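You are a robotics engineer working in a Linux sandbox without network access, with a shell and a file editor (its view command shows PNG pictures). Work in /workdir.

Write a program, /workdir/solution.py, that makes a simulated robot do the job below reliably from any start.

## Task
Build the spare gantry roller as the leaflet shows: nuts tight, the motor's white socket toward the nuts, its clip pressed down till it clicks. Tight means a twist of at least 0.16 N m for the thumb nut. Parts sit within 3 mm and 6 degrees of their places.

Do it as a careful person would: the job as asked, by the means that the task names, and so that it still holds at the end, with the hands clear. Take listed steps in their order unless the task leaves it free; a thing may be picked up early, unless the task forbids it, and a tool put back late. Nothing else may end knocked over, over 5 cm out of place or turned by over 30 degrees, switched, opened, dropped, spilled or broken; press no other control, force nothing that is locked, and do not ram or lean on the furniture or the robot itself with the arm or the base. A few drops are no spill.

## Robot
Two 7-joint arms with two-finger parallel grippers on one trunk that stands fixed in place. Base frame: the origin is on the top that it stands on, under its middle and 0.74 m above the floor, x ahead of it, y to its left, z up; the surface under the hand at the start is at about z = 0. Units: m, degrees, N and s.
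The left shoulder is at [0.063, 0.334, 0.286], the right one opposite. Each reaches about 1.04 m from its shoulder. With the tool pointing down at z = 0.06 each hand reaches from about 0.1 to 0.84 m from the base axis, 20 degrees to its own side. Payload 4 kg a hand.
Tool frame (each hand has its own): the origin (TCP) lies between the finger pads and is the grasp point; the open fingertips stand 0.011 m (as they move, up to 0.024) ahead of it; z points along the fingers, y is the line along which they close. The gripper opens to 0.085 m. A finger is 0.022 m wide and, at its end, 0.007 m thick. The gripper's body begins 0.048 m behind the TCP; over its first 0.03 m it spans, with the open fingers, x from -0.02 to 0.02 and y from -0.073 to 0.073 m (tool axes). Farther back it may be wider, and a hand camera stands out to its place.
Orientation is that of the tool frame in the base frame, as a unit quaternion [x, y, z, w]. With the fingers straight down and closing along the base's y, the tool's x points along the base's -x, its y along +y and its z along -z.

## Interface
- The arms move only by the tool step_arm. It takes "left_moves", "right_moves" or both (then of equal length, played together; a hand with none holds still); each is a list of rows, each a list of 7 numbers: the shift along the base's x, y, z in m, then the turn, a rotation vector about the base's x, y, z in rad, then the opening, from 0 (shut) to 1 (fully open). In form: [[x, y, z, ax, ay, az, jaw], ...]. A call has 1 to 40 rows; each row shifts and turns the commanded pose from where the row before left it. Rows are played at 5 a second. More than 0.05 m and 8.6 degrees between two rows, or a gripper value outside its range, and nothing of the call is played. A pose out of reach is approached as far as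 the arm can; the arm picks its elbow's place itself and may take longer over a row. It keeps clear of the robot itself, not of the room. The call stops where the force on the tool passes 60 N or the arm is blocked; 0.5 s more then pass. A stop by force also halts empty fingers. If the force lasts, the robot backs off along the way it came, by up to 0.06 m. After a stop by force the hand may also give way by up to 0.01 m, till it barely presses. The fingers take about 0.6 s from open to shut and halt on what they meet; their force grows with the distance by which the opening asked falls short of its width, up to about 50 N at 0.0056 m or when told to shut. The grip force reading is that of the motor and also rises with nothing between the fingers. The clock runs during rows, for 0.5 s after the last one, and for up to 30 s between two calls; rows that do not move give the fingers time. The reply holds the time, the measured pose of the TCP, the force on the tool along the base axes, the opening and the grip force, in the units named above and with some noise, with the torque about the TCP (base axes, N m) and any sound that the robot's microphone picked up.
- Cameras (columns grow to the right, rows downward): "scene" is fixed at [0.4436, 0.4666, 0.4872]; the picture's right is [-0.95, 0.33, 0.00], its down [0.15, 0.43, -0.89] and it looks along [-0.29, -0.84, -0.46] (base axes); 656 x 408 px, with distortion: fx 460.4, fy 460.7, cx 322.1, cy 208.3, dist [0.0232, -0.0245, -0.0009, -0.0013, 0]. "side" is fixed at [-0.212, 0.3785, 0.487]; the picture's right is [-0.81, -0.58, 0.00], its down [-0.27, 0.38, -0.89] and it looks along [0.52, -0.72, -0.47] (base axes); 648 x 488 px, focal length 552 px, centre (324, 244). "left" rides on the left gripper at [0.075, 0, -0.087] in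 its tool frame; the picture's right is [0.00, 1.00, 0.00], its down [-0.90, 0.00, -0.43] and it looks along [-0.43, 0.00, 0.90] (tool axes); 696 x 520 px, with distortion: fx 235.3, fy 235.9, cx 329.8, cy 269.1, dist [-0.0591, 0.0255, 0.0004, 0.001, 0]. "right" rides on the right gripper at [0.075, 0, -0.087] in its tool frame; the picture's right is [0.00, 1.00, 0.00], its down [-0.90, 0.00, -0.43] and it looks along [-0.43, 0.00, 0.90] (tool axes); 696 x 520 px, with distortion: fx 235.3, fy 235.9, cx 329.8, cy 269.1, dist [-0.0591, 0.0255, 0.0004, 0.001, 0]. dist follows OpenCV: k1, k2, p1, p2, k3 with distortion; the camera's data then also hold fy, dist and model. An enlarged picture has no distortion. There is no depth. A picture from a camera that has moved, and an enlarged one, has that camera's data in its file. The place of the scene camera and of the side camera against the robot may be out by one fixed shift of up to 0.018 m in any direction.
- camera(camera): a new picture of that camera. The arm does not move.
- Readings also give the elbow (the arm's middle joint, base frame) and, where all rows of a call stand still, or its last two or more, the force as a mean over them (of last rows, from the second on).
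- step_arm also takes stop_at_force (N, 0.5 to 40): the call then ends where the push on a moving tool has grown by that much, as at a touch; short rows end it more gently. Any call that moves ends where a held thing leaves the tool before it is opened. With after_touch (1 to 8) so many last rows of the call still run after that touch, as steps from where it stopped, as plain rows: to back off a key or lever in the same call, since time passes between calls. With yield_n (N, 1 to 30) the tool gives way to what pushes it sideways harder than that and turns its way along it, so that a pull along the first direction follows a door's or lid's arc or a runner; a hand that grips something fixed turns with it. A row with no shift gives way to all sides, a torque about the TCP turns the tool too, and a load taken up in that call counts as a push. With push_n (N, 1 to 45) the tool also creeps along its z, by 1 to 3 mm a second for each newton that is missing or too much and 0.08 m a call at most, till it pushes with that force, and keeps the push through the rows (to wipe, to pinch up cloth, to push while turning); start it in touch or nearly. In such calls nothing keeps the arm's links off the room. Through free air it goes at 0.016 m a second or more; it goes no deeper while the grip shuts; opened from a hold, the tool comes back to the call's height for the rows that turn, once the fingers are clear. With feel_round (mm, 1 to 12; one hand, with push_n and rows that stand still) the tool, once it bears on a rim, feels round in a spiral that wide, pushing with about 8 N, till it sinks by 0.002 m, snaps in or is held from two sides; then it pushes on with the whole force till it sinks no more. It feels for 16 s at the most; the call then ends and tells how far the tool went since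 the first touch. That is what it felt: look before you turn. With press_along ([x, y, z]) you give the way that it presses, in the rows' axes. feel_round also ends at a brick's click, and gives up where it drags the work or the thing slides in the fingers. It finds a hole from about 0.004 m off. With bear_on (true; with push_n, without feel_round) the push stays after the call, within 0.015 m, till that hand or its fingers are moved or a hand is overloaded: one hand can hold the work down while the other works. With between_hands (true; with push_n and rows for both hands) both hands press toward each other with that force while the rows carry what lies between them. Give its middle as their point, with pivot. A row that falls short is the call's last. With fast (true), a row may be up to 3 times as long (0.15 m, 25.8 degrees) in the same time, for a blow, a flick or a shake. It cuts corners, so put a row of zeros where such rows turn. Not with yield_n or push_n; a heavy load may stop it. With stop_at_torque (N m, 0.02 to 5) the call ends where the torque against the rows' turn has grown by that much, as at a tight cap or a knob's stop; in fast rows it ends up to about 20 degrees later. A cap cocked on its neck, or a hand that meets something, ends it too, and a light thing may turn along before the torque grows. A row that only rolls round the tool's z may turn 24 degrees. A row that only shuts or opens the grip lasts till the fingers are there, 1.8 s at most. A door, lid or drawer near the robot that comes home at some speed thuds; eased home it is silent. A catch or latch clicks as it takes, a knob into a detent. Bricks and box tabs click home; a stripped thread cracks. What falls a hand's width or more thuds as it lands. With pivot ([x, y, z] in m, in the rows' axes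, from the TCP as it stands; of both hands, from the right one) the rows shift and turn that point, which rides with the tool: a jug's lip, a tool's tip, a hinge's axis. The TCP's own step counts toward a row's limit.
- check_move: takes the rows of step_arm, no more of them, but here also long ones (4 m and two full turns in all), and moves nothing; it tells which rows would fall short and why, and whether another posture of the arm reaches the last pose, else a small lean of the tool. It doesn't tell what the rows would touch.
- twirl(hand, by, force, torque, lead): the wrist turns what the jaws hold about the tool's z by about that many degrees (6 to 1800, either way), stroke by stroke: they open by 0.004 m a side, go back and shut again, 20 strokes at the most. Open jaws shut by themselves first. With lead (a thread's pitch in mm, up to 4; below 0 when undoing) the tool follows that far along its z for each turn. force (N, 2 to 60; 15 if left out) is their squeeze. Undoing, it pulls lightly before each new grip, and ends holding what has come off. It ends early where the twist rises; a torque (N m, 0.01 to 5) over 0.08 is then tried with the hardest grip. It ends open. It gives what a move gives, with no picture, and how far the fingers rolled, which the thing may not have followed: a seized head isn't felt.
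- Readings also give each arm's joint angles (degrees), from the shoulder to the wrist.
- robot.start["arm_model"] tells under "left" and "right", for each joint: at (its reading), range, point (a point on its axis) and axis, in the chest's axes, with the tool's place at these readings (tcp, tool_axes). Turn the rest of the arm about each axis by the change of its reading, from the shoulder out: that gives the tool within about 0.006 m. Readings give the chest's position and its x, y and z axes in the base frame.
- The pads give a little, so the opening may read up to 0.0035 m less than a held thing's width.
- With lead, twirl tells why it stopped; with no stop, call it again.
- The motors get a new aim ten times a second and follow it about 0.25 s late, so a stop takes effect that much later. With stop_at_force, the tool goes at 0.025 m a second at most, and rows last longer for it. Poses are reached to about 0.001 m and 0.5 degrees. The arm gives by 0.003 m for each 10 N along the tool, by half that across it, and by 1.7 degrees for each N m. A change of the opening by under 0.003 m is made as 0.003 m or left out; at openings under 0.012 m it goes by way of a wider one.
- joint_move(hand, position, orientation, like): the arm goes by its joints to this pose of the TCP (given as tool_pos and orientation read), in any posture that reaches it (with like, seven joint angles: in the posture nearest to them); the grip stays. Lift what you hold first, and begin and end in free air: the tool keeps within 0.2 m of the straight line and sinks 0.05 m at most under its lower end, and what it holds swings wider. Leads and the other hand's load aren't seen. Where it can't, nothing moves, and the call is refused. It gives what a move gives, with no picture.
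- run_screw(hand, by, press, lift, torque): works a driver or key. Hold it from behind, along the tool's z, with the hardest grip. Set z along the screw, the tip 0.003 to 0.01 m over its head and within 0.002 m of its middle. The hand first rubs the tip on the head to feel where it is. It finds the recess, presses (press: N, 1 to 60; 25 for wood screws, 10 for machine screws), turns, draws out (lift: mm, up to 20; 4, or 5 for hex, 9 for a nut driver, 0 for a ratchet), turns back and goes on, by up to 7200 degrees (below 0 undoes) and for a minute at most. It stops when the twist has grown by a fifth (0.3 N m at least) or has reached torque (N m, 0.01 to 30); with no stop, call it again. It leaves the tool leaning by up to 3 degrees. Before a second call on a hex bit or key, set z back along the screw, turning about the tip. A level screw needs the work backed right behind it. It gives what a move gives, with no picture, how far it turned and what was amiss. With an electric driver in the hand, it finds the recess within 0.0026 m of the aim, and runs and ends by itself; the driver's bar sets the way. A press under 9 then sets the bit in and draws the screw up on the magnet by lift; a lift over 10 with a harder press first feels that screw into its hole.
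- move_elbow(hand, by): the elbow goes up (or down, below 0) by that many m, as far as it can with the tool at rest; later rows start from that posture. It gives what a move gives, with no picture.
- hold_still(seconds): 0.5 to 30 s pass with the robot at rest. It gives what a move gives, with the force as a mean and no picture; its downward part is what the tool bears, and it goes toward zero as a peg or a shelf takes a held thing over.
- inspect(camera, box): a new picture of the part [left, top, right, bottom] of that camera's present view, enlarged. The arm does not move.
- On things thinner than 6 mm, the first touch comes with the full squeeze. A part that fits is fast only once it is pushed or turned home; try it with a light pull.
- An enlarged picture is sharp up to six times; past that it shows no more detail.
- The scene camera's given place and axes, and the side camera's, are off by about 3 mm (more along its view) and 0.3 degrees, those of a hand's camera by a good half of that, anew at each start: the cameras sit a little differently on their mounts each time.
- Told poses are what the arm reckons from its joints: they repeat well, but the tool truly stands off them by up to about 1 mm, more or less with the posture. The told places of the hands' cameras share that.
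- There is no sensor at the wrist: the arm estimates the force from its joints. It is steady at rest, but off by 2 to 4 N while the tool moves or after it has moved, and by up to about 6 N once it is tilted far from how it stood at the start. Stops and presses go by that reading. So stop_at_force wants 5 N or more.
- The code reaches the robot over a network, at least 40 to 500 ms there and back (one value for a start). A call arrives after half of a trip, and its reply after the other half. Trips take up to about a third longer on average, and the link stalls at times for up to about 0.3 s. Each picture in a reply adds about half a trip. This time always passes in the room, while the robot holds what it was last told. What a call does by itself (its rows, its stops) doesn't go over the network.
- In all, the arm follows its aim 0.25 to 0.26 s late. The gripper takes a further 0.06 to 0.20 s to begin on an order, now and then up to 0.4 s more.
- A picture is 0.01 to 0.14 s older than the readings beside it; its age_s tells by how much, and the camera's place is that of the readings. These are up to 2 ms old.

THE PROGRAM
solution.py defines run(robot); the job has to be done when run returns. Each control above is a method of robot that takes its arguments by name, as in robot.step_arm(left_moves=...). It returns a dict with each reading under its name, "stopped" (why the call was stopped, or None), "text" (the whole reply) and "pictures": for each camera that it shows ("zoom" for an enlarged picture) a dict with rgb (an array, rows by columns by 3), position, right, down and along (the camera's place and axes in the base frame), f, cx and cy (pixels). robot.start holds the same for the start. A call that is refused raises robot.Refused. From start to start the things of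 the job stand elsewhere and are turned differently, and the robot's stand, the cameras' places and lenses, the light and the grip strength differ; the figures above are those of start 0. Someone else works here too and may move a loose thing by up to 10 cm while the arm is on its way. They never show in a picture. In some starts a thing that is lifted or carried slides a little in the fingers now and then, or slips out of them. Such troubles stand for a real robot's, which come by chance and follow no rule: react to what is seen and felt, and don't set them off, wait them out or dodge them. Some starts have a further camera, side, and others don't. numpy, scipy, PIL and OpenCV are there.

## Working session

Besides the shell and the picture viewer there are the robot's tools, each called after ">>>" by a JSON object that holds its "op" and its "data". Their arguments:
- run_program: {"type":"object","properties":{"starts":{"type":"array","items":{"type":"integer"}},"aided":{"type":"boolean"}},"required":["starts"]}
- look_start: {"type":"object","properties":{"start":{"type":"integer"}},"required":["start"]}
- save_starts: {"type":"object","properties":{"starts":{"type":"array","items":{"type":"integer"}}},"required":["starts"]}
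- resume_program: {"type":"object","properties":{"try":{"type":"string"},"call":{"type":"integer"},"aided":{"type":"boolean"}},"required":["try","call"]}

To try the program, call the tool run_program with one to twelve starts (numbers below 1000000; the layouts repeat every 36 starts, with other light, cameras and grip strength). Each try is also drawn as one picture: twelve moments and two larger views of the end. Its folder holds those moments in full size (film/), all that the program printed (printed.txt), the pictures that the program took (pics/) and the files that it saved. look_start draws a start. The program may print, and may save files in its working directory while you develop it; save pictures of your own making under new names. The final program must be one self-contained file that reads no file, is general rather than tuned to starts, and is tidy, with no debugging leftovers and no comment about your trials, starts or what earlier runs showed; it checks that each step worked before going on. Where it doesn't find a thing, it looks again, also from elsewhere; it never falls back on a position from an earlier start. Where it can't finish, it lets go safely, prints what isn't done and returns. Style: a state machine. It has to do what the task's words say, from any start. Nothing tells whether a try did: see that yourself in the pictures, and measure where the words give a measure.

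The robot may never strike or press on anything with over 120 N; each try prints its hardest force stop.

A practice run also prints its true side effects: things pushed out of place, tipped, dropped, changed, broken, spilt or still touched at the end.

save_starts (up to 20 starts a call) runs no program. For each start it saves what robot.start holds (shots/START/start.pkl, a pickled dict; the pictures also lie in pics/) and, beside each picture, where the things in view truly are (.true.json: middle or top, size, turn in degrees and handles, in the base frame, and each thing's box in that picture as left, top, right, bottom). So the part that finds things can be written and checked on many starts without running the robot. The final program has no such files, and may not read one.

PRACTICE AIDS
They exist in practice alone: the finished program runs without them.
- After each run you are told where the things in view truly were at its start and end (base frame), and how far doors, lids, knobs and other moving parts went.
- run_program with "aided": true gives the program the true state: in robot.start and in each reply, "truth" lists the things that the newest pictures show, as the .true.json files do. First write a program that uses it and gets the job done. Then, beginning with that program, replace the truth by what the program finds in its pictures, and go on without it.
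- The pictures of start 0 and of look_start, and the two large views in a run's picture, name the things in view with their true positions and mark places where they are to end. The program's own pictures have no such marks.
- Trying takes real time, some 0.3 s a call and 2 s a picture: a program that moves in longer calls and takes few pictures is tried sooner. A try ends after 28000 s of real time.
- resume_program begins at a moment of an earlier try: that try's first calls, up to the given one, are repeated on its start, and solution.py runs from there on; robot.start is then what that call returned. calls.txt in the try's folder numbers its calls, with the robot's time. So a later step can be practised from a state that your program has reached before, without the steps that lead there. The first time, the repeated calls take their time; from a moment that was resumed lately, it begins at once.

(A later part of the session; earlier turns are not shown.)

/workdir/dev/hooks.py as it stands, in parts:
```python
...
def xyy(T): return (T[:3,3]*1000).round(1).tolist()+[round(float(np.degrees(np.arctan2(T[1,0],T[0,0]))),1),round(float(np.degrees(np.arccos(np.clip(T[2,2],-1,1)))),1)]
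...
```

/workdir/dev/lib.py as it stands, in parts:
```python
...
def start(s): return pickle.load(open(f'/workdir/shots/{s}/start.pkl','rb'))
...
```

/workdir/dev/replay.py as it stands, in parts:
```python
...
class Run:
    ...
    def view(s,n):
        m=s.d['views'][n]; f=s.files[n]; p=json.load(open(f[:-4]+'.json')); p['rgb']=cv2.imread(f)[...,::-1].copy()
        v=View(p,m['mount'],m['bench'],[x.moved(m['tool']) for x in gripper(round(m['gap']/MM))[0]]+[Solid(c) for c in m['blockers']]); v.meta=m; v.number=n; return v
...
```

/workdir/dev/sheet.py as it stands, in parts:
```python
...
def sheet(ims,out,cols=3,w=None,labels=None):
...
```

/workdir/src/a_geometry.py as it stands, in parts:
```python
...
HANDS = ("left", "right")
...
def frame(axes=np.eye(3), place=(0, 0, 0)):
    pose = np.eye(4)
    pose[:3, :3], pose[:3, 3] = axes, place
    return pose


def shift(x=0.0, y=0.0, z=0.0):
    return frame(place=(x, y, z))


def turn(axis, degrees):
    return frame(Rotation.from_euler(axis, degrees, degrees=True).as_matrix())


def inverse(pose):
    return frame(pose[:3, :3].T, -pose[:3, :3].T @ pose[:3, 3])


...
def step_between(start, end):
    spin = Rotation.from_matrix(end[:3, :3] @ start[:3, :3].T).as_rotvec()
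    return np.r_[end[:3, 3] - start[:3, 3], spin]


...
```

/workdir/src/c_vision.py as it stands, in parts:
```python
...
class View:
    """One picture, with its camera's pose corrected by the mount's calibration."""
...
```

```bash
cd /workdir && cat > dev/t9.py <<'X'
from replay import *
r=Run(sys.argv[1])
N=frame(np.array([[0,1,0],[-0.9029,0,-0.4299],[-0.4299,0,0.9029]]).T,(0.075,0,-0.087))
N[:3,:3]=Rotation.from_matrix(N[:3,:3]).as_matrix()
for n in sorted(r.files)[::3]:
    v=r.view(n); m=v.meta
    nom=m['tool']@N
    d=step_between(nom,v.told)*[1e3,1e3,1e3,57.3,57.3,57.3]
    rig=step_between(np.eye(4),v.told@inverse(nom))*[1e3,1e3,1e3,57.3,57.3,57.3]
    own=step_between(np.eye(4),inverse(nom)@v.told)*[1e3,1e3,1e3,57.3,57.3,57.3]
    print(n,m['hand'][0],'z' if m['zoom'] else 'w',np.round(xyy(m['tool'])).astype(int),d.round(2),rig[:3].round(2),own.round(2))
X
python dev/t9.py 015
```

```text
3 r z [270 -38 200 169 180] [ 0.59  0.27  1.7   0.08 -0.12  0.03] [1.17 0.56 1.33] [ 0.38  1.21 -1.3  -0.1   0.1   0.02]
11 r w [270 -58 350 180 180] [ 0.37  0.1   1.55  0.07 -0.09  0.1 ] [0.95 0.28 1.32] [ 0.1   1.01 -1.24 -0.09  0.1  -0.06]
14 r z [270 -58 350 180 180] [ 0.37  0.1   1.55  0.06 -0.09  0.09] [0.95 0.25 1.31] [ 0.1   1.01 -1.24 -0.09  0.09 -0.06]
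18 r z [ 283 -448  350   90  180] [ 0.59  0.35  1.89  0.05 -0.08  0.08] [0.68 0.35 1.83] [ 0.59  0.49 -1.86  0.05  0.11 -0.04]
23 r z [281 153 350 135 180] [ 0.85 -0.59  1.26  0.01 -0.08  0.05] [ 1.63 -0.73  0.92] [ 0.18  1.46 -0.71 -0.05  0.08 -0.02]
28 r z [426 203 100 120 180] [ 0.06 -0.01  1.78  0.1  -0.2   0.19] [ 1.57 -0.95 -0.01] [ 0.05  0.8  -1.59 -0.01  0.28 -0.08]
38 r z [308 -14 132 120 179] [ 0.39 -0.2   1.49  0.03 -0.1   0.11] [ 0.88 -0.6   0.97] [ 0.24  0.99 -1.17 -0.03  0.14 -0.05]
46 r z [ 311  -38  114 -120  150] [ 0.68  0.58  1.47  0.1  -0.14  0.02] [1.23 0.9  0.82] [-0.3   0.72 -1.53 -0.16 -0.07 -0.01]
57 r z [283  14 113 150 165] [ 0.38 -0.04  1.93  0.1  -0.2   0.03] [1.16 0.2  1.04] [ 0.14  0.7  -1.84 -0.12  0.19  0.  ]
65 r z [ 428   64  100 -150  180] [ 0.54  0.13  2.12  0.05 -0.16 -0.03] [1.04 0.48 1.11] [-0.16  1.39 -1.68 -0.16 -0.04  0.01]
75 r z [ 282  -72  132 -135  180] [ 0.88  0.1   1.36  0.03 -0.13  0.07] [ 1.23 -0.05  0.91] [-0.55  1.21 -0.93 -0.11 -0.03 -0.09]
83 r z [ 230  -28  111 -135  180] [ 0.58  0.3   1.49  0.09 -0.15  0.15] [0.89 0.17 1.16] [-0.2   1.2  -1.08 -0.17  0.03 -0.15]
95 r z [282  14 111 165 180] [ 0.76  0.41  1.53 -0.26 -0.14  0.09] [ 1.29 -0.8   1.17] [ 0.6   1.22 -1.12 -0.2  -0.15 -0.17]
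103 r z [ 310  231   99 -136  180] [ 0.47  0.04  1.64  0.13 -0.2   0.08] [1.36 0.1  0.36] [-0.3   1.03 -1.32 -0.23 -0.01 -0.09]
113 r z [ 281  -72  130 -165  180] [ 0.65  0.07  1.16  0.05 -0.14  0.05] [1.1  0.1  0.75] [-0.11  1.08 -0.77 -0.15  0.04 -0.04]
121 r z [ 230  -28  112 -180  165] [ 0.63  0.31  2.08  0.1  -0.07  0.07] [0.81 0.47 1.96] [ 0.31  1.83 -1.17 -0.07  0.12  0.01]
133 r z [282  14 112 135 180] [ 0.04  0.65  1.1  -0.02 -0.14  0.03] [0.57 0.44 0.55] [ 0.49  0.08 -1.18 -0.12  0.09  0.01]
140 r z [464 139 101 120 180] [ 0.71  0.    1.42  0.06 -0.06  0.1 ] [ 1.25 -0.53  0.78] [ 0.62  0.93 -1.13  0.03  0.12 -0.06]
150 r z [281 -69 132 120 180] [ 0.76 -0.13  1.22  0.03 -0.05  0.01] [ 0.96 -0.04  1.  ] [ 0.59  0.97 -0.89  0.    0.06  0.02]
163 r z [223 -20 112 135 135] [ 0.25 -0.    1.41  0.07 -0.09  0.2 ] [ 0.65 -0.34  1.11] [ 0.17  1.39 -0.31 -0.01  0.23  0.04]
172 r z [230 -28 170  60 180] [ 0.65  0.13  1.47  0.02 -0.06  0.09] [ 0.98 -0.19  1.17] [ 0.5   0.23 -1.52  0.05  0.08 -0.06]
183 r z [282 -28 120   0 180] [ 0.83 -0.18  1.65  0.09 -0.04  0.  ] [0.98 0.14 1.43] [ 0.18 -0.03 -1.85  0.04 -0.08 -0.04]
193 r z [ 521 -402  111 -113  180] [ 0.94 -0.07  2.06  0.11 -0.09  0.07] [ 0.65 -0.33  2.17] [-0.9   1.16 -1.73 -0.13 -0.   -0.08]
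203 r z [280  14  96 -60 180] [ 0.83  0.04  1.69  0.1  -0.05  0.11] [ 0.89 -0.26  1.49] [-0.73  0.39 -1.68 -0.06 -0.04 -0.14]
210 r z [282  13 148  19 178] [ 0.87  0.17  0.93  0.04 -0.03  0.13] [ 1.07 -0.48  0.73] [ 0.12 -0.36 -1.23  0.04  0.03 -0.13]
221 l z [281 -28 200  57 180] [-0.91  0.18  0.77  0.09 -0.06  0.03] [-0.6   0.45  0.39] [-0.86  0.64 -0.55  0.11  0.02 -0.03]
230 l z [ 282  -70  133 -120  180] [-1.03 -0.23  0.63  0.04 -0.08  0.01] [-0.74 -0.12  0.38] [ 0.77 -0.38 -0.87 -0.08 -0.04 -0.03]
237 l z [282 -70 102 -81 177] [-1.18  0.    0.58  0.09 -0.07  0.05] [-1.06  0.06  0.44] [ 1.19  0.38 -0.42 -0.08 -0.06 -0.08]
247 l z [ 342 -290  104    0  165] [-1.06 -0.19  1.07  0.03 -0.11 -0.07] [-0.4   0.42  0.43] [ 0.19  1.5  -0.12  0.11 -0.07  0.03]
258 l z [228 -30 133  15 180] [-0.82 -0.05  0.22  0.08 -0.08  0.03] [-0.51  0.11 -0.2 ] [-0.17  0.82  0.15  0.1  -0.04 -0.05]
265 l z [ 230  -29   96 -107  178] [-0.78  0.27  0.8   0.04 -0.09  0.16] [-0.77 -0.2   0.52] [ 0.85  0.37 -0.69 -0.06  0.   -0.18]
277 r z [327 -29 167   0 180] [ 0.93  0.53  1.65  0.11 -0.12  0.05] [1.43 0.66 0.87] [-0.51 -0.13 -1.89  0.12 -0.08 -0.09]
286 r z [ 415 -495  101   16  135] [ 0.41  0.17  1.44  0.08 -0.19  0.15] [-0.39 -1.01  0.31] [-0.05  1.21 -0.91  0.21  0.13 -0.07]
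298 r z [342 -31 200 179 141] [ 0.71  0.34  1.3   0.04 -0.04  0.11] [ 0.9  -0.04  1.05] [ 0.32  0.38 -1.43 -0.05  0.02 -0.11]
314 r z [328 -29 170 180 180] [ 0.57  0.12  1.55  0.08 -0.15  0.1 ] [1.18 0.04 0.94] [ 0.13  1.19 -1.15 -0.15  0.12 -0.06]
318 r z [380 -49 250 180 180] [ 0.35  0.12  1.5   0.07 -0.05  0.12] [ 0.54 -0.09  1.3 ] [ 0.13  0.96 -1.2  -0.05  0.12 -0.08]
322 r z [280 -49 250 180 180] [ 1.22  0.45  1.85 -0.04  0.08  0.  ] [0.76 0.2  2.09] [ 0.45  1.9  -1.13  0.08 -0.03 -0.02]
326 r z [280 -49 250 180 180] [ 0.47  0.02  1.55  0.07 -0.15  0.12] [1.23 0.02 1.09] [ 0.03  1.1  -1.19 -0.15  0.12 -0.08]
330 r z [280 -49 250 180 180] [ 0.57  0.02  1.55  0.07 -0.15  0.12] [1.35 0.04 1.08] [ 0.03  1.19 -1.15 -0.15  0.12 -0.07]
334 r z [280 -50 330 180 180] [ 0.95  0.2   1.4  -0.06 -0.03  0.11] [ 1.08 -0.63  1.24] [ 0.2   1.46 -0.85 -0.03 -0.   -0.13]
338 r w [280  51 330 180 180] [ 0.57 -0.03  1.65  0.11 -0.08 -0.  ] [1.14 0.77 1.28] [-0.02  1.23 -1.24 -0.08  0.1   0.05]
342 r w [ 281 -350  330   90  180] [ 0.49  0.02  1.69  0.05 -0.11  0.03] [1.18 0.28 1.4 ] [ 0.49  0.71 -1.54  0.05  0.11  0.02]
345 r z [ 281 -350  330   90  180] [ 0.59  0.12  1.79  0.04 -0.11  0.06] [1.1  0.15 1.46] [ 0.59  0.66 -1.67  0.04  0.13 -0.01]
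349 r z [279 151 330 135 180] [ 1.   -0.29  2.2   0.17 -0.08  0.02] [1.64 0.83 1.3 ] [ 0.5   1.77 -1.59  0.06  0.16  0.05]
353 r w [ 281 -450  330   90  180] [0.66 0.58 1.81 0.01 0.03 0.16] [-0.59 -0.13  2.02] [ 0.66  0.26 -1.88  0.01  0.04 -0.16]
357 r w [280 -49 250 135 180] [ 1.   -0.18  2.    0.09 -0.03  0.01] [1.17 0.34 1.88] [ 0.58  1.62 -1.44  0.05  0.08  0.03]
361 r z [281 -50 250 135 180] [ 0.5   0.14  1.66  0.06 -0.15  0.05] [1.4  0.33 1.05] [ 0.45  0.94 -1.39 -0.06  0.16  0.02]
365 r z [280 -50 330 135 180] [ 0.73  0.24  1.74  0.01 -0.01  0.05] [0.82 0.1  1.69] [ 0.68  1.06 -1.42 -0.    0.03 -0.04]
368 r z [280 -50 330 135 180] [ 0.73  0.24  1.74  0.01 -0.01  0.05] [0.82 0.09 1.69] [ 0.68  1.06 -1.42 -0.    0.03 -0.04]
372 r z [279 151 330 135 180] [ 0.47 -0.15  1.78  0.16 -0.21  0.03] [2.13 0.87 0.38] [ 0.22  1.16 -1.42 -0.04  0.25  0.08]
376 r z [ 281 -349  330   45  180] [ 1.57  0.23  1.58 -0.01 -0.01  0.05] [ 1.39 -0.15  1.45] [ 0.94 -0.47 -1.98  0.    0.04 -0.04]
380 r w [ 180   50  330 -180  180] [ 1.07  0.    1.85  0.13 -0.06  0.01] [1.55 0.93 1.62] [-0.01  1.77 -1.21 -0.06  0.12  0.05]
385 l w [ 379  350  330 -135  180] [-0.89 -0.3   0.67  0.17 -0.15  0.1 ] [ 0.74  0.36 -1.07] [ 0.42 -0.47 -0.96 -0.23  0.05 -0.09]
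391 l w [280 -50 250 135 180] [-1.13  0.4   0.84 -0.04 -0.07  0.14] [-0.73 -0.39  0.58] [-0.51 -0.61 -1.23 -0.08  0.07 -0.12]
395 l z [280 -50 250 135 180] [-1.1   0.34  0.5   0.04 -0.1   0.09] [-0.47  0.23  0.08] [-0.53 -0.7  -0.89 -0.05  0.13 -0.04]
399 l z [280 -50 331 135 180] [-0.93 -0.03  0.34  0.07 -0.    0.06] [-0.93  0.22  0.33] [-0.68 -0.43 -0.58  0.05  0.07 -0.04]
402 l z [280 -50 331 135 180] [-0.93 -0.03  0.34  0.06 -0.    0.07] [-0.9   0.17  0.32] [-0.68 -0.43 -0.58  0.04  0.07 -0.04]
406 l z [279 251 329 180 180] [-0.4  -0.5   0.9   0.2  -0.06 -0.04] [-0.17  1.13 -0.19] [-0.5   0.03 -0.98 -0.06  0.16  0.13]
410 r z [ 281 -350  330   90  180] [ 0.86  0.62  1.89 -0.02 -0.04  0.12] [ 0.58 -0.13  1.59] [ 0.86  0.25 -1.98 -0.02  0.09 -0.09]
414 r w [ 180  -49  330 -180  180] [ 0.8  -0.37  1.6   0.18 -0.15 -0.02] [1.89 0.99 1.49] [-0.38  1.41 -1.1  -0.15  0.16  0.09]
417 r z [ 180  -49  330 -180  180] [ 0.9  -0.47  1.6   0.19 -0.16 -0.04] [2.09 1.02 1.48] [-0.48  1.5  -1.06 -0.16  0.16  0.12]
421 r z [ 382 -449  330  135  180] [ 0.52  0.51  1.62 -0.03 -0.04  0.12] [-0.03 -0.39  1.2 ] [ 0.73  0.7  -1.46 -0.05  0.06 -0.11]
424 r z [ 382 -449  330  135  180] [ 0.52  0.51  1.72 -0.03 -0.06  0.11] [ 0.14 -0.37  1.19] [ 0.73  0.74 -1.56 -0.06  0.06 -0.1 ]
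429 r w [ 280  -50  250 -135  180] [ 0.77  0.1   1.44  0.12 -0.16  0.06] [1.61 0.56 1.02] [-0.48  1.18 -1.04 -0.2  -0.   -0.07]
432 r z [ 280  -50  250 -135  180] [ 0.77  0.1   1.44  0.12 -0.16  0.06] [1.62 0.57 1.02] [-0.48  1.18 -1.04 -0.2  -0.   -0.07]
436 r z [ 280  -49  330 -135  180] [ 0.23  0.27  1.58  0.01 -0.06  0.06] [0.56 0.1  1.37] [ 0.02  1.   -1.28 -0.05 -0.01 -0.07]
440 r z [ 281 -249  330  180  180] [ 0.7   0.1   1.6   0.04 -0.11  0.12] [ 0.97 -0.03  1.39] [ 0.1   1.32 -1.14 -0.11  0.09 -0.09]
445 r w [ 279  151  330 -135  180] [ 0.48 -0.2   1.49  0.14 -0.07  0.03] [1.03 0.74 0.97] [-0.48  0.81 -1.26 -0.15  0.06 -0.  ]
449 l w [ 379  350  330 -135  180] [-1.12  0.16  0.72  0.04 -0.13  0.05] [ 0.09  0.15 -0.23] [ 0.9  -0.31 -0.94 -0.12 -0.03 -0.08]
454 l w [280 -50 330 135 180] [-0.54  0.35  0.54  0.04 -0.02  0.05] [-0.4   0.42  0.46] [-0.14 -0.33 -0.75  0.01  0.06 -0.03]
458 l w [280 -49 250 135 180] [-0.43 -0.13  0.44 -0.02 -0.02  0.13] [-0.3  -0.76  0.36] [-0.39 -0.01 -0.49 -0.03  0.06 -0.12]
462 l z [280 -49 250 135 180] [-0.6  -0.19  0.8   0.09 -0.06  0.13] [-0.26 -0.15  0.57] [-0.56  0.08 -0.84  0.03  0.15 -0.07]
466 l z [280 -50 330 135 180] [-0.7   0.01  0.3   0.1  -0.06  0.11] [-0.22  0.31  0.03] [-0.49 -0.33 -0.48  0.03  0.15 -0.05]
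469 l z [280 -50 330 135 180] [-0.8   0.01  0.3   0.1  -0.07  0.11] [-0.28  0.28  0.01] [-0.56 -0.39 -0.52  0.02  0.15 -0.05]
473 l z [279 251 330 180 180] [ 0.15 -1.    0.8   0.32  0.24  0.1 ] [-1.16  0.93  0.28] [-1.    0.48 -0.65  0.24  0.33  0.04]
477 r z [ 281 -350  330   90  180] [ 0.31  0.2   1.7   0.05 -0.16  0.12] [ 0.89 -0.02  1.17] [ 0.31  0.55 -1.62  0.05  0.2  -0.04]
482 r w [280  50 330  90 180] [ 0.67 -0.1   1.9   0.13 -0.02  0.04] [0.92 0.65 1.5 ] [ 0.66  0.91 -1.67  0.13  0.04 -0.03]
485 r z [280  50 330  90 180] [ 0.77 -0.3   2.1   0.15 -0.02  0.04] [1.02 0.58 1.67] [ 0.76  1.18 -1.77  0.15  0.04 -0.02]
489 r z [ 282 -350  330  -90  180] [ 0.89  0.05  1.51  0.08 -0.04  0.15] [ 0.02 -0.11  1.94] [-0.89  0.69 -1.35 -0.08  0.03 -0.16]
492 r z [ 282 -350  330  -90  180] [ 0.89  0.05  1.51  0.08 -0.05  0.16] [ 0.04 -0.13  1.91] [-0.89  0.69 -1.35 -0.08  0.03 -0.16]
497 r w [280 -49 250   0 180] [ 0.57  0.08  1.65  0.04 -0.05  0.06] [ 0.81 -0.1   1.37] [-0.08  0.19 -1.74  0.05 -0.01 -0.07]
500 r z [280 -49 250   0 180] [ 0.57  0.08  1.75  0.04 -0.05  0.06] [ 0.81 -0.09  1.48] [-0.08  0.23 -1.83  0.05 -0.01 -0.07]
504 r z [280 -50 330   0 180] [ 1.17  0.38  1.25  0.03 -0.06  0.1 ] [ 1.54 -0.    0.89] [-0.38 -0.52 -1.63  0.06  0.01 -0.1 ]
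508 r w [180  50 330   0 180] [0.57 0.48 1.35 0.09 0.01 0.05] [0.53 0.91 1.33] [-0.47  0.06 -1.47 -0.01 -0.06 -0.08]
511 r z [180  50 330   0 180] [0.87 0.38 1.25 0.08 0.03 0.05] [0.74 0.71 1.29] [-0.37 -0.26 -1.51 -0.02 -0.05 -0.08]
515 r z [ 281 -350  330  -90  180] [1.11 0.12 1.71 0.01 0.03 0.19] [-0.49 -0.73  1.92] [-1.13  0.84 -1.48 -0.01  0.11 -0.16]
519 l z [ 379  351  330 -135  180] [-0.81  0.33  0.62  0.05 -0.15  0.  ] [ 0.29  0.67 -0.47] [ 0.8  -0.03 -0.71 -0.14 -0.06 -0.03]
523 l z [180 -51 330 180 180] [-0.25  0.27  0.6   0.07 -0.02  0.15] [-0.25  0.53  0.63] [ 0.27  0.03 -0.65 -0.02  0.13 -0.11]
528 l w [280 -50 250 180 180] [-0.85  0.22  0.9   0.06 -0.05  0.06] [-0.59  0.38  0.76] [ 0.22 -0.38 -1.18 -0.05  0.08 -0.03]
532 l w [280 -50 330 180 180] [-0.75  0.02  0.1   0.05 -0.05  0.06] [-0.43  0.16 -0.04] [ 0.02 -0.63 -0.42 -0.05  0.07 -0.04]
535 l z [280 -50 330 180 180] [-0.75  0.02  0.    0.06 -0.05  0.07] [-0.48  0.2  -0.11] [ 0.02 -0.68 -0.33 -0.04  0.08 -0.03]
539 l z [280  51 330 180 180] [-1.15 -0.55  0.5   0.17 -0.05  0.05] [-0.78  0.51  0.19] [-0.55 -0.82 -0.95 -0.04  0.18  0.03]
543 r z [ 281 -350  330  -90  180] [ 0.68 -0.1   1.6   0.1  -0.05  0.02] [0.87 0.49 2.08] [-0.69  0.59 -1.49 -0.1  -0.03 -0.04]
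548 r w [178 250 330 -45 180] [ 1.32 -0.04  2.02  0.15 -0.09  0.07] [2.21 0.75 1.15] [-0.91 -0.01 -2.24 -0.04 -0.12 -0.14]
551 r z [178 250 330 -45 180] [ 1.52 -0.24  2.12  0.15 -0.09  0.06] [2.35 0.63 1.25] [-0.91 -0.22 -2.45 -0.05 -0.13 -0.13]
556 r w [281 -50 250 -45 180] [ 0.3   0.21  2.12  0.18 -0.25  0.07] [1.64 0.89 1.01] [-0.35  0.85 -1.95  0.05 -0.25 -0.19]
560 r z [280 -50 250 -45 180] [0.96 0.19 1.76 0.07 0.01 0.07] [0.77 0.17 1.94] [-0.81  0.27 -1.82 -0.05 -0.01 -0.08]
564 r w [280 -50 330 -45 180] [ 0.86  0.09  1.56  0.07 -0.    0.07] [0.74 0.18 1.68] [-0.67  0.18 -1.64 -0.05 -0.01 -0.09]
568 r w [280  51 330   0 180] [ 1.1  -0.4   1.8   0.11 -0.12 -0.01] [1.97 0.46 0.96] [ 0.4  -0.22 -2.1   0.12 -0.1  -0.04]
571 r z [280  51 330   0 180] [ 1.1  -0.5   1.9   0.11 -0.13 -0.03] [1.99 0.51 1.02] [ 0.5  -0.18 -2.19  0.13 -0.12 -0.02]
575 r z [ 281 -250  330  -90  180] [1.25 0.15 1.79 0.05 0.01 0.16] [ 0.3  -0.28  2.09] [-1.25  0.9  -1.55 -0.05  0.07 -0.14]
579 r z [179 250 330 -45 180] [ 1.06  0.09  1.92  0.08 -0.06  0.06] [1.71 0.45 1.39] [-0.82  0.21 -2.02 -0.01 -0.07 -0.09]
583 r w [ 282 -350  331  -90  180] [ 0.49 -0.05  0.81  0.13 -0.08  0.18] [-0.33 -0.05  1.36] [-0.49  0.3  -0.76 -0.12  0.01 -0.2 ]
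586 r z [ 282 -350  331  -90  180] [ 0.79  0.05  1.31  0.12 -0.08  0.19] [-0.02 -0.02  1.79] [-0.79  0.61 -1.16 -0.12  0.01 -0.21]
591 r w [280 -50 250   0 180] [ 0.87  0.08  1.65  0.08 -0.02  0.14] [ 0.86 -0.31  1.61] [-0.08 -0.08 -1.87  0.02 -0.01 -0.16]
594 r z [280 -50 250   0 180] [ 0.87  0.08  1.65  0.08 -0.01  0.14] [ 0.83 -0.29  1.64] [-0.08 -0.08 -1.87  0.01 -0.02 -0.16]
598 r z [280 -50 330   0 180] [ 0.97  0.18  1.55  0.08 -0.01  0.12] [0.96 0.03 1.54] [-0.18 -0.22 -1.82  0.01 -0.02 -0.14]
602 r w [179  50 330   0 180] [ 1.3  -0.07  1.8   0.15 -0.05  0.01] [1.7  1.01 1.43] [ 0.08 -0.4  -2.18  0.05 -0.14 -0.07]
605 r z [179  50 330   0 180] [ 1.5  -0.27  1.8   0.17 -0.04 -0.  ] [1.78 0.96 1.48] [ 0.28 -0.58 -2.27  0.04 -0.15 -0.07]
609 r z [ 281 -350  330  -90  180] [ 0.95  0.45  1.91  0.01 -0.07  0.18] [ 0.14 -0.39  1.61] [-0.95  1.23 -1.53 -0.01  0.01 -0.2 ]
613 l z [ 378  350  330 -135  180] [-1.21  0.23  0.52  0.11 -0.11 -0.01] [-0.47  1.11 -0.68] [ 1.01 -0.39 -0.77 -0.16 -0.    0.01]
617 l z [180 -50 329 180 180] [-0.83  0.37  0.95 -0.01 -0.04  0.12] [-0.65  0.07  0.87] [ 0.38 -0.34 -1.21 -0.04  0.04 -0.11]
622 l w [ 280  -50  250 -180  180] [-1.3   0.52  0.4   0.01 -0.15  0.01] [-0.42  0.55 -0.13] [ 0.53 -1.   -0.92 -0.15  0.02 -0.01]
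626 l w [280 -50 330 180 180] [-0.93  0.1   0.65  0.12 -0.04  0.12] [-0.75  0.5   0.61] [ 0.1  -0.55 -0.99 -0.04  0.16 -0.06]
629 l z [280 -50 330 180 180] [-0.93  0.    0.75  0.11 -0.04  0.12] [-0.75  0.38  0.71] [ 0.   -0.51 -1.08 -0.04  0.16 -0.06]
633 l z [180 -50 330 180 180] [-0.33 -0.1   0.65  0.12 -0.05  0.12] [-0.05  0.57  0.66] [-0.1  -0.01 -0.73 -0.05  0.16 -0.06]
637 l z [279 350 330 -90 180] [-0.5  -0.4   0.3   0.24  0.03 -0.04] [-0.95  1.53 -0.67] [ 0.5  -0.23 -0.45 -0.24  0.01  0.06]
641 r z [ 281 -350  330  -90  180] [ 0.63  0.12  1.81  0.09 -0.15  0.1 ] [1.03 0.3  1.72] [-0.62  0.89 -1.58 -0.09 -0.1  -0.15]
645 r w [179 150 330  45 180] [ 1.4  -0.06  2.    0.05 -0.12  0.07] [ 2.52 -0.    1.35] [ 1.03  0.01 -2.21  0.12  0.08 -0.04]
649 r w [281 -50 250   0 180] [ 0.73  0.65  1.45 -0.06 -0.05  0.11] [ 0.93 -0.42  1.08] [-0.65 -0.03 -1.62  0.05  0.11 -0.07]
653 r z [280 -49 250   0 180] [ 0.93  0.02  1.65  0.02 -0.05  0.03] [ 1.2  -0.01  1.36] [-0.02 -0.12 -1.89  0.05 -0.01 -0.04]
657 r w [280 -49 330   0 180] [ 0.83 -0.28  1.45  0.03 -0.04  0.02] [ 1.09 -0.16  1.24] [ 0.28 -0.12 -1.66  0.04 -0.02 -0.03]
660 r z [280 -49 330   0 180] [ 0.83 -0.18  1.35  0.02 -0.03  0.02] [ 1.03 -0.18  1.18] [ 0.18 -0.16 -1.57  0.03 -0.01 -0.03]
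664 r z [280  50 330   0 180] [ 0.86 -0.48  1.6   0.27 -0.11 -0.09] [1.6  2.06 0.66] [ 0.49 -0.07 -1.81  0.11 -0.28 -0.04]
668 r z [ 281 -350  330  -90  180] [ 0.59  0.1   1.4   0.12 -0.05  0.01] [0.9  0.94 2.04] [-0.59  0.69 -1.22 -0.12 -0.04 -0.03]
672 l w [279 350 330 -90 180] [-0.72  0.02  0.61  0.15 -0.05  0.04] [-0.14  0.93 -0.37] [ 0.72  0.28 -0.54 -0.15 -0.03 -0.06]
675 l z [279 350 330 -90 180] [-0.72  0.02  0.61  0.15 -0.05  0.04] [-0.14  0.93 -0.37] [ 0.72  0.28 -0.54 -0.15 -0.03 -0.06]
679 l z [180  50 330 180 180] [-0.9   0.63  0.7   0.09 -0.17  0.04] [0.35 1.19 0.32] [ 0.62 -0.51 -1.02 -0.17  0.1   0.  ]
```

```bash
cd /workdir && cat > dev/t9.py <<'X'
from replay import *
N=frame(np.array([[0,1,0],[-0.9029,0,-0.4299],[-0.4299,0,0.9029]]).T,(0.075,0,-0.087))
N[:3,:3]=Rotation.from_matrix(N[:3,:3]).as_matrix()
U=[1e3,1e3,1e3,57.3,57.3,57.3]
for s in (0,1,2,3,4,5,6,7):
    S=start(s); o=[]
    for h in HANDS:
        T=frame(Rotation.from_quat(S[h+'_orientation']).as_matrix(),S[h+'_tool_pos'])
        o.append((step_between(T@N,View(S['pictures'][h]).told)*U).round(2))
    print(s,*o,S['left_tool_pos'],S['right_tool_pos'],S['right_orientation'])
r=Run('015')
for h in HANDS:
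    D=np.array([step_between(r.d['views'][n]['tool']@N,r.view(n).told)*U for n in sorted(r.files)[:140] if r.d['views'][n]['hand']==h])
    print(h,len(D),np.median(D,0).round(2),D.std(0).round(2))
X
python dev/t9.py; grep -E "inserted|mount|held|seat " runs/015_start3/log.txt | head -70
```

```text
0 [-1.1  -0.3   0.6  -0.1  -0.09 -0.04] [ 0.4   0.25  1.3  -0.14 -0.04  0.01] [0.5418, -0.047, 0.314] [0.472, -0.5341, 0.3281] [0.001, 1.0, 0.0, 0.0]
1 [-0.6   1.    0.8   0.11 -0.05 -0.03] [ 0.77 -0.48  1.85  0.05 -0.03  0.03] [0.4272, 0.1704, 0.2939] [0.4382, -0.1409, 0.3473] [0.001, 1.0, 0.001, 0.001]
2 [-0.2  -0.8   0.6  -0.01  0.01  0.03] [-0.1   0.7   2.1  -0.02 -0.05  0.02] [0.4372, 0.5057, 0.3486] [0.4521, 0.0851, 0.3086] [0.0, 1.0, 0.0, 0.0]
3 [-0.9   0.2   0.6   0.04 -0.09  0.05] [ 0.8  -0.13  1.8   0.04 -0.08  0.06] [0.5392, 0.0665, 0.3067] [0.4093, -0.3576, 0.3021] [-0.001, 1.0, 0.003, 0.0]
4 [-0.87 -0.27  0.75  0.02  0.06 -0.05] [ 0.3   0.5   1.4  -0.05  0.04 -0.1 ] [0.4007, 0.225, 0.3114] [0.4523, -0.0824, 0.3519] [0.0, 1.0, 0.0, 0.0]
5 [-0.9   0.45  0.7  -0.03  0.01 -0.08] [ 0.4  -0.25  1.7   0.04 -0.03 -0.08] [0.5359, 0.0899, 0.268] [0.4535, -0.2983, 0.2873] [-0.001, 1.0, 0.0, 0.0]
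6 [-0.7   0.8   0.7   0.02 -0.07 -0.03] [ 0.5  -0.75  2.    0.05 -0.07  0.06] [0.5386, 0.0721, 0.3064] [0.4396, -0.3193, 0.2807] [0.001, 1.0, 0.0, 0.0]
7 [-0.5  -0.85  0.8   0.03 -0.13 -0.04] [ 0.17  0.75  1.65  0.06 -0.13 -0.03] [0.4333, 0.1534, 0.3295] [0.4962, -0.2224, 0.3074] [0.001, 1.0, 0.0, 0.001]
left 19 [-0.97 -0.01  0.58  0.08 -0.07  0.03] [0.17 0.19 0.24 0.04 0.04 0.04]
right 121 [ 0.65  0.12  1.59  0.06 -0.09  0.06] [0.26 0.27 0.28 0.07 0.06 0.05]
mount [ 0.8 -0.7  4.  -0.1 -0.  -0. ] jig [281.8, -28.2, 0.0, 0.2, 0.1]
held idler [-0.1 -0.1  0.1  0.1  1.   0. ] sup0.80 col1.00 seen0.82
seat [-0.2 -0.3  0.8  0.4  0.   0. ] sup0.84 seen0.77
inserted [ 0.  -0.2  0.3  0.1 -0.  -0. ] entry 18.0
on_seat idler True [ 0.6 -0.1  0.7 -0.4 -0.4 -0.1] [0.88 1.   0.87]
held idler [-1.1 -0.1  0.6  0.5 -0.8  0.3] sup0.79 col0.91 seen0.84
seat [ 0.7 -1.5  1.5  0.  -0.2 -0.1] sup0.93 seen0.60
inserted [ 0.2  0.2  0.  -0.1 -0.2  0. ] entry 17.3
on_seat idler True [ 0.7 -2.5  2.4  0.3 -0.1 -0.6] [0.76 1.   0.93]
held spacer [-0.5 -0.  -0.1 -0.3  0.2 -0.1] sup0.72 col0.64 seen0.88
seat [-0.4  1.   1.7  0.7  0.3 -0.1] sup0.73 seen0.56
inserted [-0.1 -0.5 -1.  -0.1 -0.1 -0.1] entry 47.5
on_seat spacer True [-0.2  1.3  1.6  0.3 -0.1 -0.4] [0.88 1.   0.75]
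held spacer [ 0.4 -0.1 -0.4  0.6  0.1  0. ] sup0.71 col0.28 seen0.88
seat [ 0.3 -1.3  1.8  0.  -0.  -0.1] sup0.72 seen0.64
inserted [ 0.  -0.1 -0.6 -0.1  0.   0.2] entry 47.8
on_seat spacer True [ 0.6 -2.5  1.1  0.1 -0.2  0.1] [0.84 1.   0.76]
held spacer [-0.9 -0.1 -0.  -0.4 -0.1  0. ] sup0.76 col0.11 seen0.83
seat [ 0.8 -0.6  0.9  0.6 -0.4  0. ] sup0.75 seen0.75
inserted [-0.5 -0.1  0.2 -0.1  0.1  0.1] entry 49.1
on_seat spacer True [ 0.2 -1.9  1.   0.1 -0.1 -0.1] [0.85 0.99 0.75]
held wheel [-0.6 -0.1  0.2  0.2 -0.6 -0. ] sup0.86 col1.00 seen0.96
seat [-0.3 -0.1  1.6  0.2 -0.2  0. ] sup0.73 seen0.63
#98 t223.0 cpu0.0 step_arm right {'push_n': 8, 'feel_round': 3, 'press_along': [0, 0, -1]} 3rows d[0. 0. 0.] jaw0.0 -> [281.5  12.4  51.5] F[-0.3, -0.3, 3.0] gap33.5 gf37 q[ 56  35  -1 114   1  30 107] | the right tool went since the first touch: [0.001, -0.0017, -0.0395] T[0.1, -0.01, -0.06] STOP:stopped in row 3 (right hand): it sank and bears again, or is held from two sides; the commanded pose is now the measured one
inserted [ 0.8 -1.3 -0.9  0.5 -0.7  0. ] entry 37.9
on_seat wheel True [ 0.4 -0.5  1.5  0.2 -0.3  0.2] [0.83 0.96 0.91]
held wheel [-0.6 -0.   0.1 -0.3 -0.4  0. ] sup0.85 col1.00 seen0.97
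seat [ 0.4 -0.7  0.7  0.3 -0.2 -0.1] sup0.78 seen0.57
inserted [-0.1 -0.4  0.2 -0.3 -0.1  0.3] entry 39.1
on_seat wheel True [-0.2 -1.5  1.1  0.2 -0.4  0.9] [0.84 0.97 0.88]
held wheel [ 0.6 -0.1 -0.5 -0.   0.7  0. ] sup0.83 col1.00 seen0.94
seat [ 0.4 -0.   0.4  1.1  0.2  0.1] sup0.89 seen0.38
inserted [0.3 0.2 0.6 0.1 0.3 0.1] entry 39.2
on_seat wheel True [ 1.2 -0.3  1.6  0.2 -0.4  0.7] [0.84 1.   0.86]
held spacer [ 1.1 -0.2 -1.2  0.9  0.3  0. ] sup0.63 col0.56 seen0.88
seat [ 0.  -0.   0.8  0.2 -0.3 -0.1] sup0.68 seen0.57
inserted [ 0.2 -0.2  1.3  0.1  0.1  0.2] entry 24.7
on_seat spacer True [ 0.7  0.5  1.5  0.5  0.1 -0. ] [0.84 1.   0.71]
held spacer [-1.1  0.  -0.3 -0.4 -0.1  0. ] sup0.64 col0.53 seen0.85
seat [ 0.3 -0.   0.5  0.2 -0.1 -0.6] sup0.85 seen0.76
inserted [-0.3  0.5  0.2 -0.2 -0.1  0.1] entry 25.2
on_seat spacer True [0.  0.1 0.9 0.5 0.  0.6] [0.87 1.   0.73]
held spacer [ 0.4  0.7  0.2 -0.2  6.   0.2] sup0.54 col0.85 seen0.89
seat [ 2.5 -1.7  2.   0.1 -0.5 -0.1] sup0.68 seen0.60
#166 t379.1 cpu0.0 step_arm right {'push_n': 8, 'feel_round': 3, 'press_along': [0, 0, -1]} 3rows d[0. 0. 0.] jaw0.0 -> [220.9 -21.1  67.1] F[0.4, -1.0, 2.5] gap14.7 gf37 q[ 64  64 -45  98  57  97  -4] | the right tool went since the first touch: [-0.0006, -0.0002, -0.017] T[0.32, -0.1, 0.21] STOP:stopped in row 3 (right hand): it sank and bears again, or is held from two sides; the commanded pose is now the measured one
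inserted [-1.8  0.3 -0.  -0.2  0.2 -0.5] entry 24.1
on_seat spacer False [ 0.2 -1.9 -0.5  0.2 -0.  -0.1] [0.35 1.   0.66]
on_seat spacer False [ 0.4  0.9 -1.1 -0.1  0.1  0.4] [0.4  0.96 0.6 ]
on_seat spacer True [-0.8 -1.   1.4  0.4  0.2 -0.8] [0.83 1.   0.73]
held plate [-2.  -0.1 -0.4  0.1 -0.1  0. ] sup0.78 col1.00 seen0.86
seat [-0.2 -0.1  0.3  0.  -0.1  0.1] sup0.90 seen0.11
#186 t425.8 cpu0.0 step_arm right {'push_n': 8, 'feel_round': 3, 'press_along': [0, 0, -1]} 3rows d[0. 0. 0.] jaw0.0 -> [281.  -30.   84.1] F[0.2, -0.7, 2.3] gap8.0 gf36 q[ 54  28   0 118   0  33 -53] | the right tool went since the first touch: [-0.0028, -0.0018, -0.0158] T[0.11, -0.21, 0.01] STOP:stopped in row 3 (right hand): it sank and bears again, or is held from two sides; the commanded pose is now the measured one
inserted [-2.5 -1.8 -0.8  0.1 -0.1 -0.1] entry 15.3
on_seat plate True [-0.9 -1.2 -0.8  0.5  1.1 -0.1] [0.8  1.   0.81]
held nut [-1.4 -0.   1.9 -0.5 -0.7  0. ] sup0.77 col0.99 seen0.96
seat [-1.9 -1.  -0.6  0.2  1.1 -0.2] sup0.69 seen0.96
inserted [ 0.1 -0.3  5.2 -0.2 -0.   0.1] entry 7.5
on_seat nut True [-1.6 -1.1 -1.5  0.   0.5 11.6] [0.72 1.   1.  ]
mount [-0.2  0.6 -1.3 -0.   0.1  0.1] jig [280.1, -29.7, 0.0, 0.2, 0.1]
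held nut [-2.2  0.4  3.2 -0.3 -1.5  0. ] sup0.69 col0.93 seen0.98
seat [-0.9 -0.3 -0.8 -0.1  0.8  1.3] sup0.73 seen0.61
inserted [-0.9  0.1  4.6 -0.  -0.   0. ] entry 7.7
on_seat nut True [ 0.4  0.3 -0.8  0.6 -0.   4.8] [0.78 1.   1.  ]
held nut [-1.4  0.3  1.1  0.3 -1.  -0.1] sup0.69 col1.00 seen0.97
inserted [-0.1 -0.3 -1.8  0.2  0.1 -0.2] entry 5.0
held nut [-1.2  0.4  2.  -0.4 -0.9  0. ] sup0.68 col0.85 seen0.97
seat [-0.5 -0.3 -1.5  0.1  1.   0.4] sup0.76 seen0.77
inserted [-0.6 -0.   3.8 -0.1 -0.1  0.1] entry 7.6
on_seat nut True [-0.   1.  -2.   0.3  0.  22.1] [0.73 0.98 1.  ]
held motor [-2.5  0.2 -0.4 -0.5  0.1  0.1] sup0.64 col0.90 seen0.94
```

>>> {"op": "save_starts", "data": {"starts": [903,939,975,1011,5007,77777]}}

```text
shots/903: start.pkl, pics/000_scene.true.json, pics/000_right.true.json, pics/000_left.true.json, pics/000_side.true.json
shots/939: start.pkl, pics/000_scene.true.json, pics/000_right.true.json, pics/000_left.true.json, pics/000_side.true.json
shots/975: start.pkl, pics/000_scene.true.json, pics/000_right.true.json, pics/000_left.true.json, pics/000_side.true.json
shots/1011: start.pkl, pics/000_scene.true.json, pics/000_right.true.json, pics/000_left.true.json, pics/000_side.true.json
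shots/5007: start.pkl, pics/000_scene.true.json, pics/000_right.true.json, pics/000_left.true.json, pics/000_side.true.json
shots/77777: start.pkl, pics/000_scene.true.json, pics/000_right.true.json, pics/000_left.true.json, pics/000_side.true.json
```

```bash
cd /workdir && cut -c1-330 runs/016_start3/log.txt | head -60; grep -n -A14 "plan clip" runs/015_start3/log.txt | cut -c1-300 | head -40
```

```text
== choose
plan nut [520.7, -402.2, 9.0, 6.6, 0.3] right pitch 0 cost 7.2 pick 1.6 place 1.0 [  -9.   34.   -0.   99.    0.   46. -104.] [  57.   27.   -0.  109.    0.   44. -117.] 
== approach
#190 t432.3 cpu-0.0 step_arm right  2rows d[0. 0. 0.] jaw40.0 -> [280.9 -29.8 140.4] F[0.5, 0.5, 0.2] gap40.0 gf0 q[ 54  22   0 115   0  44 -53]
#191 t436.0 cpu0.1 joint_move right  -> [ 520.2 -402.6  148.8] F[1.0, 1.0, 2.1] gap40.0 gf0 q[  -8   30    2   97   -1   52 -103] off2
#192 t437.3 cpu0.0 joint_move right  -> [ 521.2 -402.1  109.2] F[-0.6, 0.6, 3.5] gap40.0 gf0 q[  -9   34    0   99    0   46 -104] off0
#193 t437.3 cpu0.0 inspect right
locate nut [520.3, -403.5, 9.4, 6.6, 0.9] [-0.5 -1.4  0.4  0.8 -0.3  0. ] sup0.75 col1.00 seen1.00
== pick
#194 t441.9 cpu0.1 step_arm right {'stop_at_force': 8} 17rows d[ -0.6  -1.7 -74.6] jaw40.0 -> [ 519.5 -403.5   34.5] F[0.3, -0.3, 3.0] gap40.0 gf0 q[ -10   42    0  102   -1   36 -102]
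#195 t443.2 cpu0.0 step_arm right  2rows d[0. 0. 0.] jaw0.0 -> [ 519.6 -403.5   34.5] F[0.1, -0.4, 3.0] gap28.0 gf37 q[ -10   42    0  102   -1   36 -102]
#196 t445.4 cpu0.0 step_arm right  7rows d[-0.4 -1.1 90. ] jaw0.0 -> [ 519.4 -404.5  124.4] F[-0.5, -0.4, -0.2] gap28.0 gf37 q[ -10   33   -1   98    0   49 -103]
range -275 45
== bring
#197 t446.8 cpu0.2 joint_move right  -> [ 519.  -403.9  164. ] F[0.6, 0.2, 0.4] gap28.0 gf37 q[ -10   29    0   96   -1   55 -103] off0
#198 t460.7 cpu0.0 joint_move right  -> [281.3  14.  124.9] F[0.2, 0.5, 0.9] gap28.0 gf37 q[ 55  27  -4 109   2  44 156] off3
== aim
#199 t460.7 cpu0.0 inspect right
held nut [-1.9 -0.1  2.   0.5 -1.2 -0. ] sup0.73 col0.96 seen0.98
#200 t460.7 cpu0.5 inspect right
seat [-1.8 -0.7  0.1  0.3  1.1 -0.2] sup0.84 seen0.81
== insert
#201 t464.8 cpu0.1 step_arm right {'stop_at_force': 6} 12rows d[ -0.8  -2.1 -30.8] jaw0.0 -> [281.1  12.3  99.8] F[-0.5, -1.4, 3.4] gap27.5 gf37 q[ 52  30  -5 110   1  42 158] T[0.18, -0.2, 0.02] STOP:stopped in row 10 ( touch
inserted [ 0.2  0.5  4.8 -0.1 -0.2  0. ] entry 6.7
NOTE touch real 44 T [ 0.18 -0.2   0.02] F [-0.5 -1.4  3.4] q7 158
floor 0.09652091786380798 order [281.0, 11.7, 99.7, -144.9, 177.6] pose [281.1, 12.3, 99.8, -144.9, 177.7]
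#202 t470.3 cpu0.0 step_arm right {'stop_at_torque': 0.12} 15rows d[0. 0. 0.] jaw0.0 -> [281.   11.8  99.7] F[-0.7, 0.7, -0.8] gap27.2 gf37 q[103  67  94 112 -67  87 -92]
NOTE stroke 315 real 90 T [-0.07 -0.29 -0.01] F [-0.7  0.7 -0.8] q7 -92
#203 t471.6 cpu0.0 hold_still 
NOTE rest real 99 T [-0.11 -0.25 -0.02] F [-0.8  0.7 -0.8] q7 -92
#204 t472.9 cpu0.0 step_arm right  2rows d[0. 0. 0.] jaw34.0 -> [281.   11.8  99.7] F[-0.2, -0.2, 1.1] gap34.5 gf0 q[103  67  94 112 -67  87 -92]
NOTE open real 105 T [-0.06 -0.13  0.03] F [-0.2 -0.2  1.1] q7 -92
#205 t472.9 cpu0.0 inspect right
#206 t474.4 cpu0.0 step_arm right  2rows d[ 0.  0. -2.] jaw34.0 -> [281.   11.8  97.5] F[0.4, -1.8, 2.3] gap34.5 gf0 q[103  68  93 112 -68  87 -92]
NOTE back real 107 T [ 0.26 -0.05  0.06] F [ 0.4 -1.8  2.3] q7 -92
#207 t476.0 cpu0.0 step_arm right  2rows d[0. 0. 0.] jaw25.5 -> [280.8  11.9  97.6] F[0.4, -1.5, 1.4] gap27.2 gf18 q[103  68  93 112 -68  87 -92]
NOTE shut real 113 T [ 0.22 -0.11  0.01] F [ 0.4 -1.5  1.4] q7 -92
#208 t477.1 cpu0.0 step_arm right {'stop_at_torque': 0.12} 2rows d[0. 0. 0.] jaw25.5 -> [280.8  11.9  97.6] F[0.3, -1.7, 1.6] gap27.2 gf17 q[103  68  93 112 -68  87 -92]
NOTE stroke 0 real 123 T [ 0.23 -0.13  0.01] F [ 0.3 -1.7  1.6] q7 -92
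#209 t478.4 cpu0.0 hold_still 
NOTE rest real 132 T [ 0.22 -0.07  0.01] F [ 0.8 -1.6  1.4] q7 -92
#210 t479.7 cpu0.0 step_arm right  2rows d[0. 0. 0.] jaw34.0 -> [280.8  11.9  97.6] F[0.5, -1.8, 1.2] gap33.5 gf0 q[103  68  93 112 -68  87 -92]
NOTE open real 137 T [ 0.25 -0.1   0.01] F [ 0.5 -1.8  1.2] q7 -92
#211 t479.7 cpu0.0 inspect right
#212 t481.2 cpu0.0 step_arm right  2rows d[ 0.   0.  -1.2] jaw34.0 -> [281.   11.7  96.2] F[0.9, 0.4, 1.0] gap33.5 gf0 q[103  68  93 112 -68  87 -91]
NOTE back real 138 T [-0.15  0.    0.04] F [0.9 0.4 1. ] q7 -91
#213 t482.6 cpu0.0 step_arm right  2rows d[0. 0. 0.] jaw25.5 -> [280.9  11.7  96.2] F[1.2, 0.4, 1.0] gap27.2 gf17 q[103  68  93 112 -68  87 -91]
NOTE shut real 144 T [-0.15  0.02  0.04] F [1.2 0.4 1. ] q7 -91
#214 t483.9 cpu0.0 step_arm right {'stop_at_torque': 0.12} 2rows d[0. 0. 0.] jaw25.5 -> [280.9  11.7  96.2] F[1.0, 0.6, 1.0] gap27.2 gf17 q[103  68  93 112 -68  87 -91]
NOTE stroke 0 real 155 T [-0.18  0.    0.04] F [1.  0.6 1. ] q7 -91
#215 t485.1 cpu0.0 hold_still 
NOTE rest real 165 T [-0.15 -0.01  0.04] F [0.9 0.4 1. ] q7 -91
#216 t486.5 cpu0.0 step_arm right  2rows d[0. 0. 0.] jaw34.0 -> [280.9  11.7  96.2] F[1.0, 0.6, 1.0] gap33.5 gf0 q[103  68  93 112 -68  87 -91]
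NOTE open real 170 T [-0.17  0.01  0.04] F [1.  0.6 1. ] q7 -91
#217 t486.5 cpu0.0 inspect right
#218 t488.0 cpu0.0 step_arm right  2rows d[0. 0. 0.] jaw34.0 -> [280.9  11.7  96.2] F[1.0, 0.6, 0.8] gap33.5 gf0 q[103  68  93 112 -68  87 -91]
NOTE back real 172 T [-0.17  0.01  0.04] F [1.  0.6 0.8] q7 -91
#219 t489.5 cpu0.0 step_arm right  2rows d[0. 0. 0.] jaw25.5 -> [280.9  11.7  96.2] F[0.7, 0.3, 1.0] gap27.2 gf17 q[103  68  93 112 -68  87 -91]
NOTE shut real 179 T [-0.15 -0.03  0.03] F [0.7 0.3 1. ] q7 -91
#220 t490.7 cpu0.0 step_arm right {'stop_at_torque': 0.12} 2rows d[0. 0. 0.] jaw25.5 -> [280.9  11.7  96.2] F[1.0, 0.6, 0.9] gap27.2 gf18 q[103  68  93 112 -68  87 -91]
537:plan clip [364.4, -510.6, 10.7, -154.3, 89.7] right pitch 45 cost 27.3 pick 1.0 place 6.5 [-11.  54.  -0.  78.  19.  89.  20.] [  6.  62. -56.  71.  11.  96. 122.] 
538-== approach
539-#284 t1093.2 cpu0.4 joint_move right  -> [ 414.8 -495.6  200.3] F[2.1, 2.0, 1.7] gap61.5 gf0 q[-10  46   1  74  19 100  24] off1
540-#285 t1094.8 cpu0.0 joint_move right  -> [ 415.  -495.4  100.9] F[-0.7, -0.1, 2.1] gap61.5 gf0 q[-10  54   1  78  18  89  20] off1
541-#286 t1094.8 cpu0.0 inspect right
542-locate clip [362.2, -512.6, 11.3, -13.8, 90.1] [-2.2 -2.   0.6 -0.1  0.4 -0.1] sup0.85 col0.98 seen1.00
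543-== pick
544-#287 t1099.3 cpu0.1 step_arm right {'stop_at_force': 8} 17rows d[ -2.1  -2.1 -74.8] jaw61.8 -> [ 413.7 -497.5   25.5] F[1.8, 0.6, 3.5] gap61.5 gf0 q[-10  62   1  78  18  82  18]
545-#288 t1100.7 cpu0.0 step_arm right  2rows d[0. 0. 0.] jaw45.3 -> [ 413.7 -497.5   25.7] F[1.5, 0.8, 3.2] gap49.5 gf18 q[-10  62   1  78  18  82  18]
546-#289 t1102.8 cpu0.0 step_arm right  7rows d[ 0.5  0.2 90. ] jaw45.3 -> [ 414.4 -497.6  115.5] F[2.0, -0.4, 1.6] gap49.5 gf18 q[-10  53   1  78  18  91  21]
547-== bring
548-#290 t1104.7 cpu0.4 joint_move right  -> [ 414.2 -496.7  215.6] F[1.4, -1.3, 1.4] gap49.5 gf18 q[-10  45   2  73  18 102  25] off0
549-#291 t1112.5 cpu0.0 joint_move right  -> [341.9 -29.1 279.4] F[2.7, -0.4, 1.1] gap49.5 gf18 q[  7  54 -58  64   6 106 119] off1
550-#292 t1114.0 cpu0.0 joint_move right  -> [342.2 -29.6 178.9] F[1.5, 0.2, 3.6] gap49.5 gf18 q[  7  61 -55  71  11  95 123] off1
551-== aim
```

```bash
cd /workdir && cat > dev/t9.py <<'X'
from replay import *
N=shift(0.075,0,-0.087)@turn('y',-25.46)@turn('z',90)
U=[1e3,1e3,1e3,57.3,57.3,57.3]
for s in (903,939,975,1011,5007,77777):
    S=start(s); o=[]
    for h in HANDS:
        T=frame(Rotation.from_quat(S[h+'_orientation']).as_matrix(),S[h+'_tool_pos'])
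        o.append((step_between(T@N,View(S['pictures'][h]).told)*U).round(2))
    print(s,s%36,*o,list(S['pictures']),round(S['pictures']['left']['f']),S['pictures']['left']['rgb'].shape)
sheet([start(s)['pictures']['right']['rgb'] for s in (903,939,975,1011,5007,77777)],'view/a.png',3,w=460)
X
python dev/t9.py
```

```text
903 3 [-1.4  -0.52  0.7  -0.06 -0.06 -0.06] [ 0.77  0.4   1.95 -0.04 -0.08 -0.03] ['scene', 'right', 'left', 'side'] 235 (520, 696, 3)
939 3 [ 0.4   0.3   0.3   0.1  -0.03 -0.01] [-0.33 -0.35  1.55  0.1   0.01  0.06] ['scene', 'right', 'left', 'side'] 235 (520, 696, 3)
975 3 [ 0.17  1.2   0.75  0.01 -0.   -0.07] [-0.4  -0.85  1.7  -0.01 -0.05  0.06] ['scene', 'right', 'left', 'side'] 235 (520, 696, 3)
1011 3 [-0.1  -0.6   0.6  -0.08 -0.03  0.03] [ 0.    0.57  1.5  -0.05 -0.06  0.01] ['scene', 'right', 'left', 'side'] 235 (520, 696, 3)
5007 3 [-0.4  -0.6   0.3  -0.05  0.   -0.02] [-0.3   0.3   1.7  -0.05 -0.02  0.02] ['scene', 'right', 'left', 'side'] 235 (520, 696, 3)
77777 17 [ 0.6  -0.8   0.6  -0.04 -0.05  0.03] [-0.77  0.8   1.65 -0.04 -0.1   0.03] ['scene', 'right', 'left', 'side'] 235 (520, 696, 3)
```

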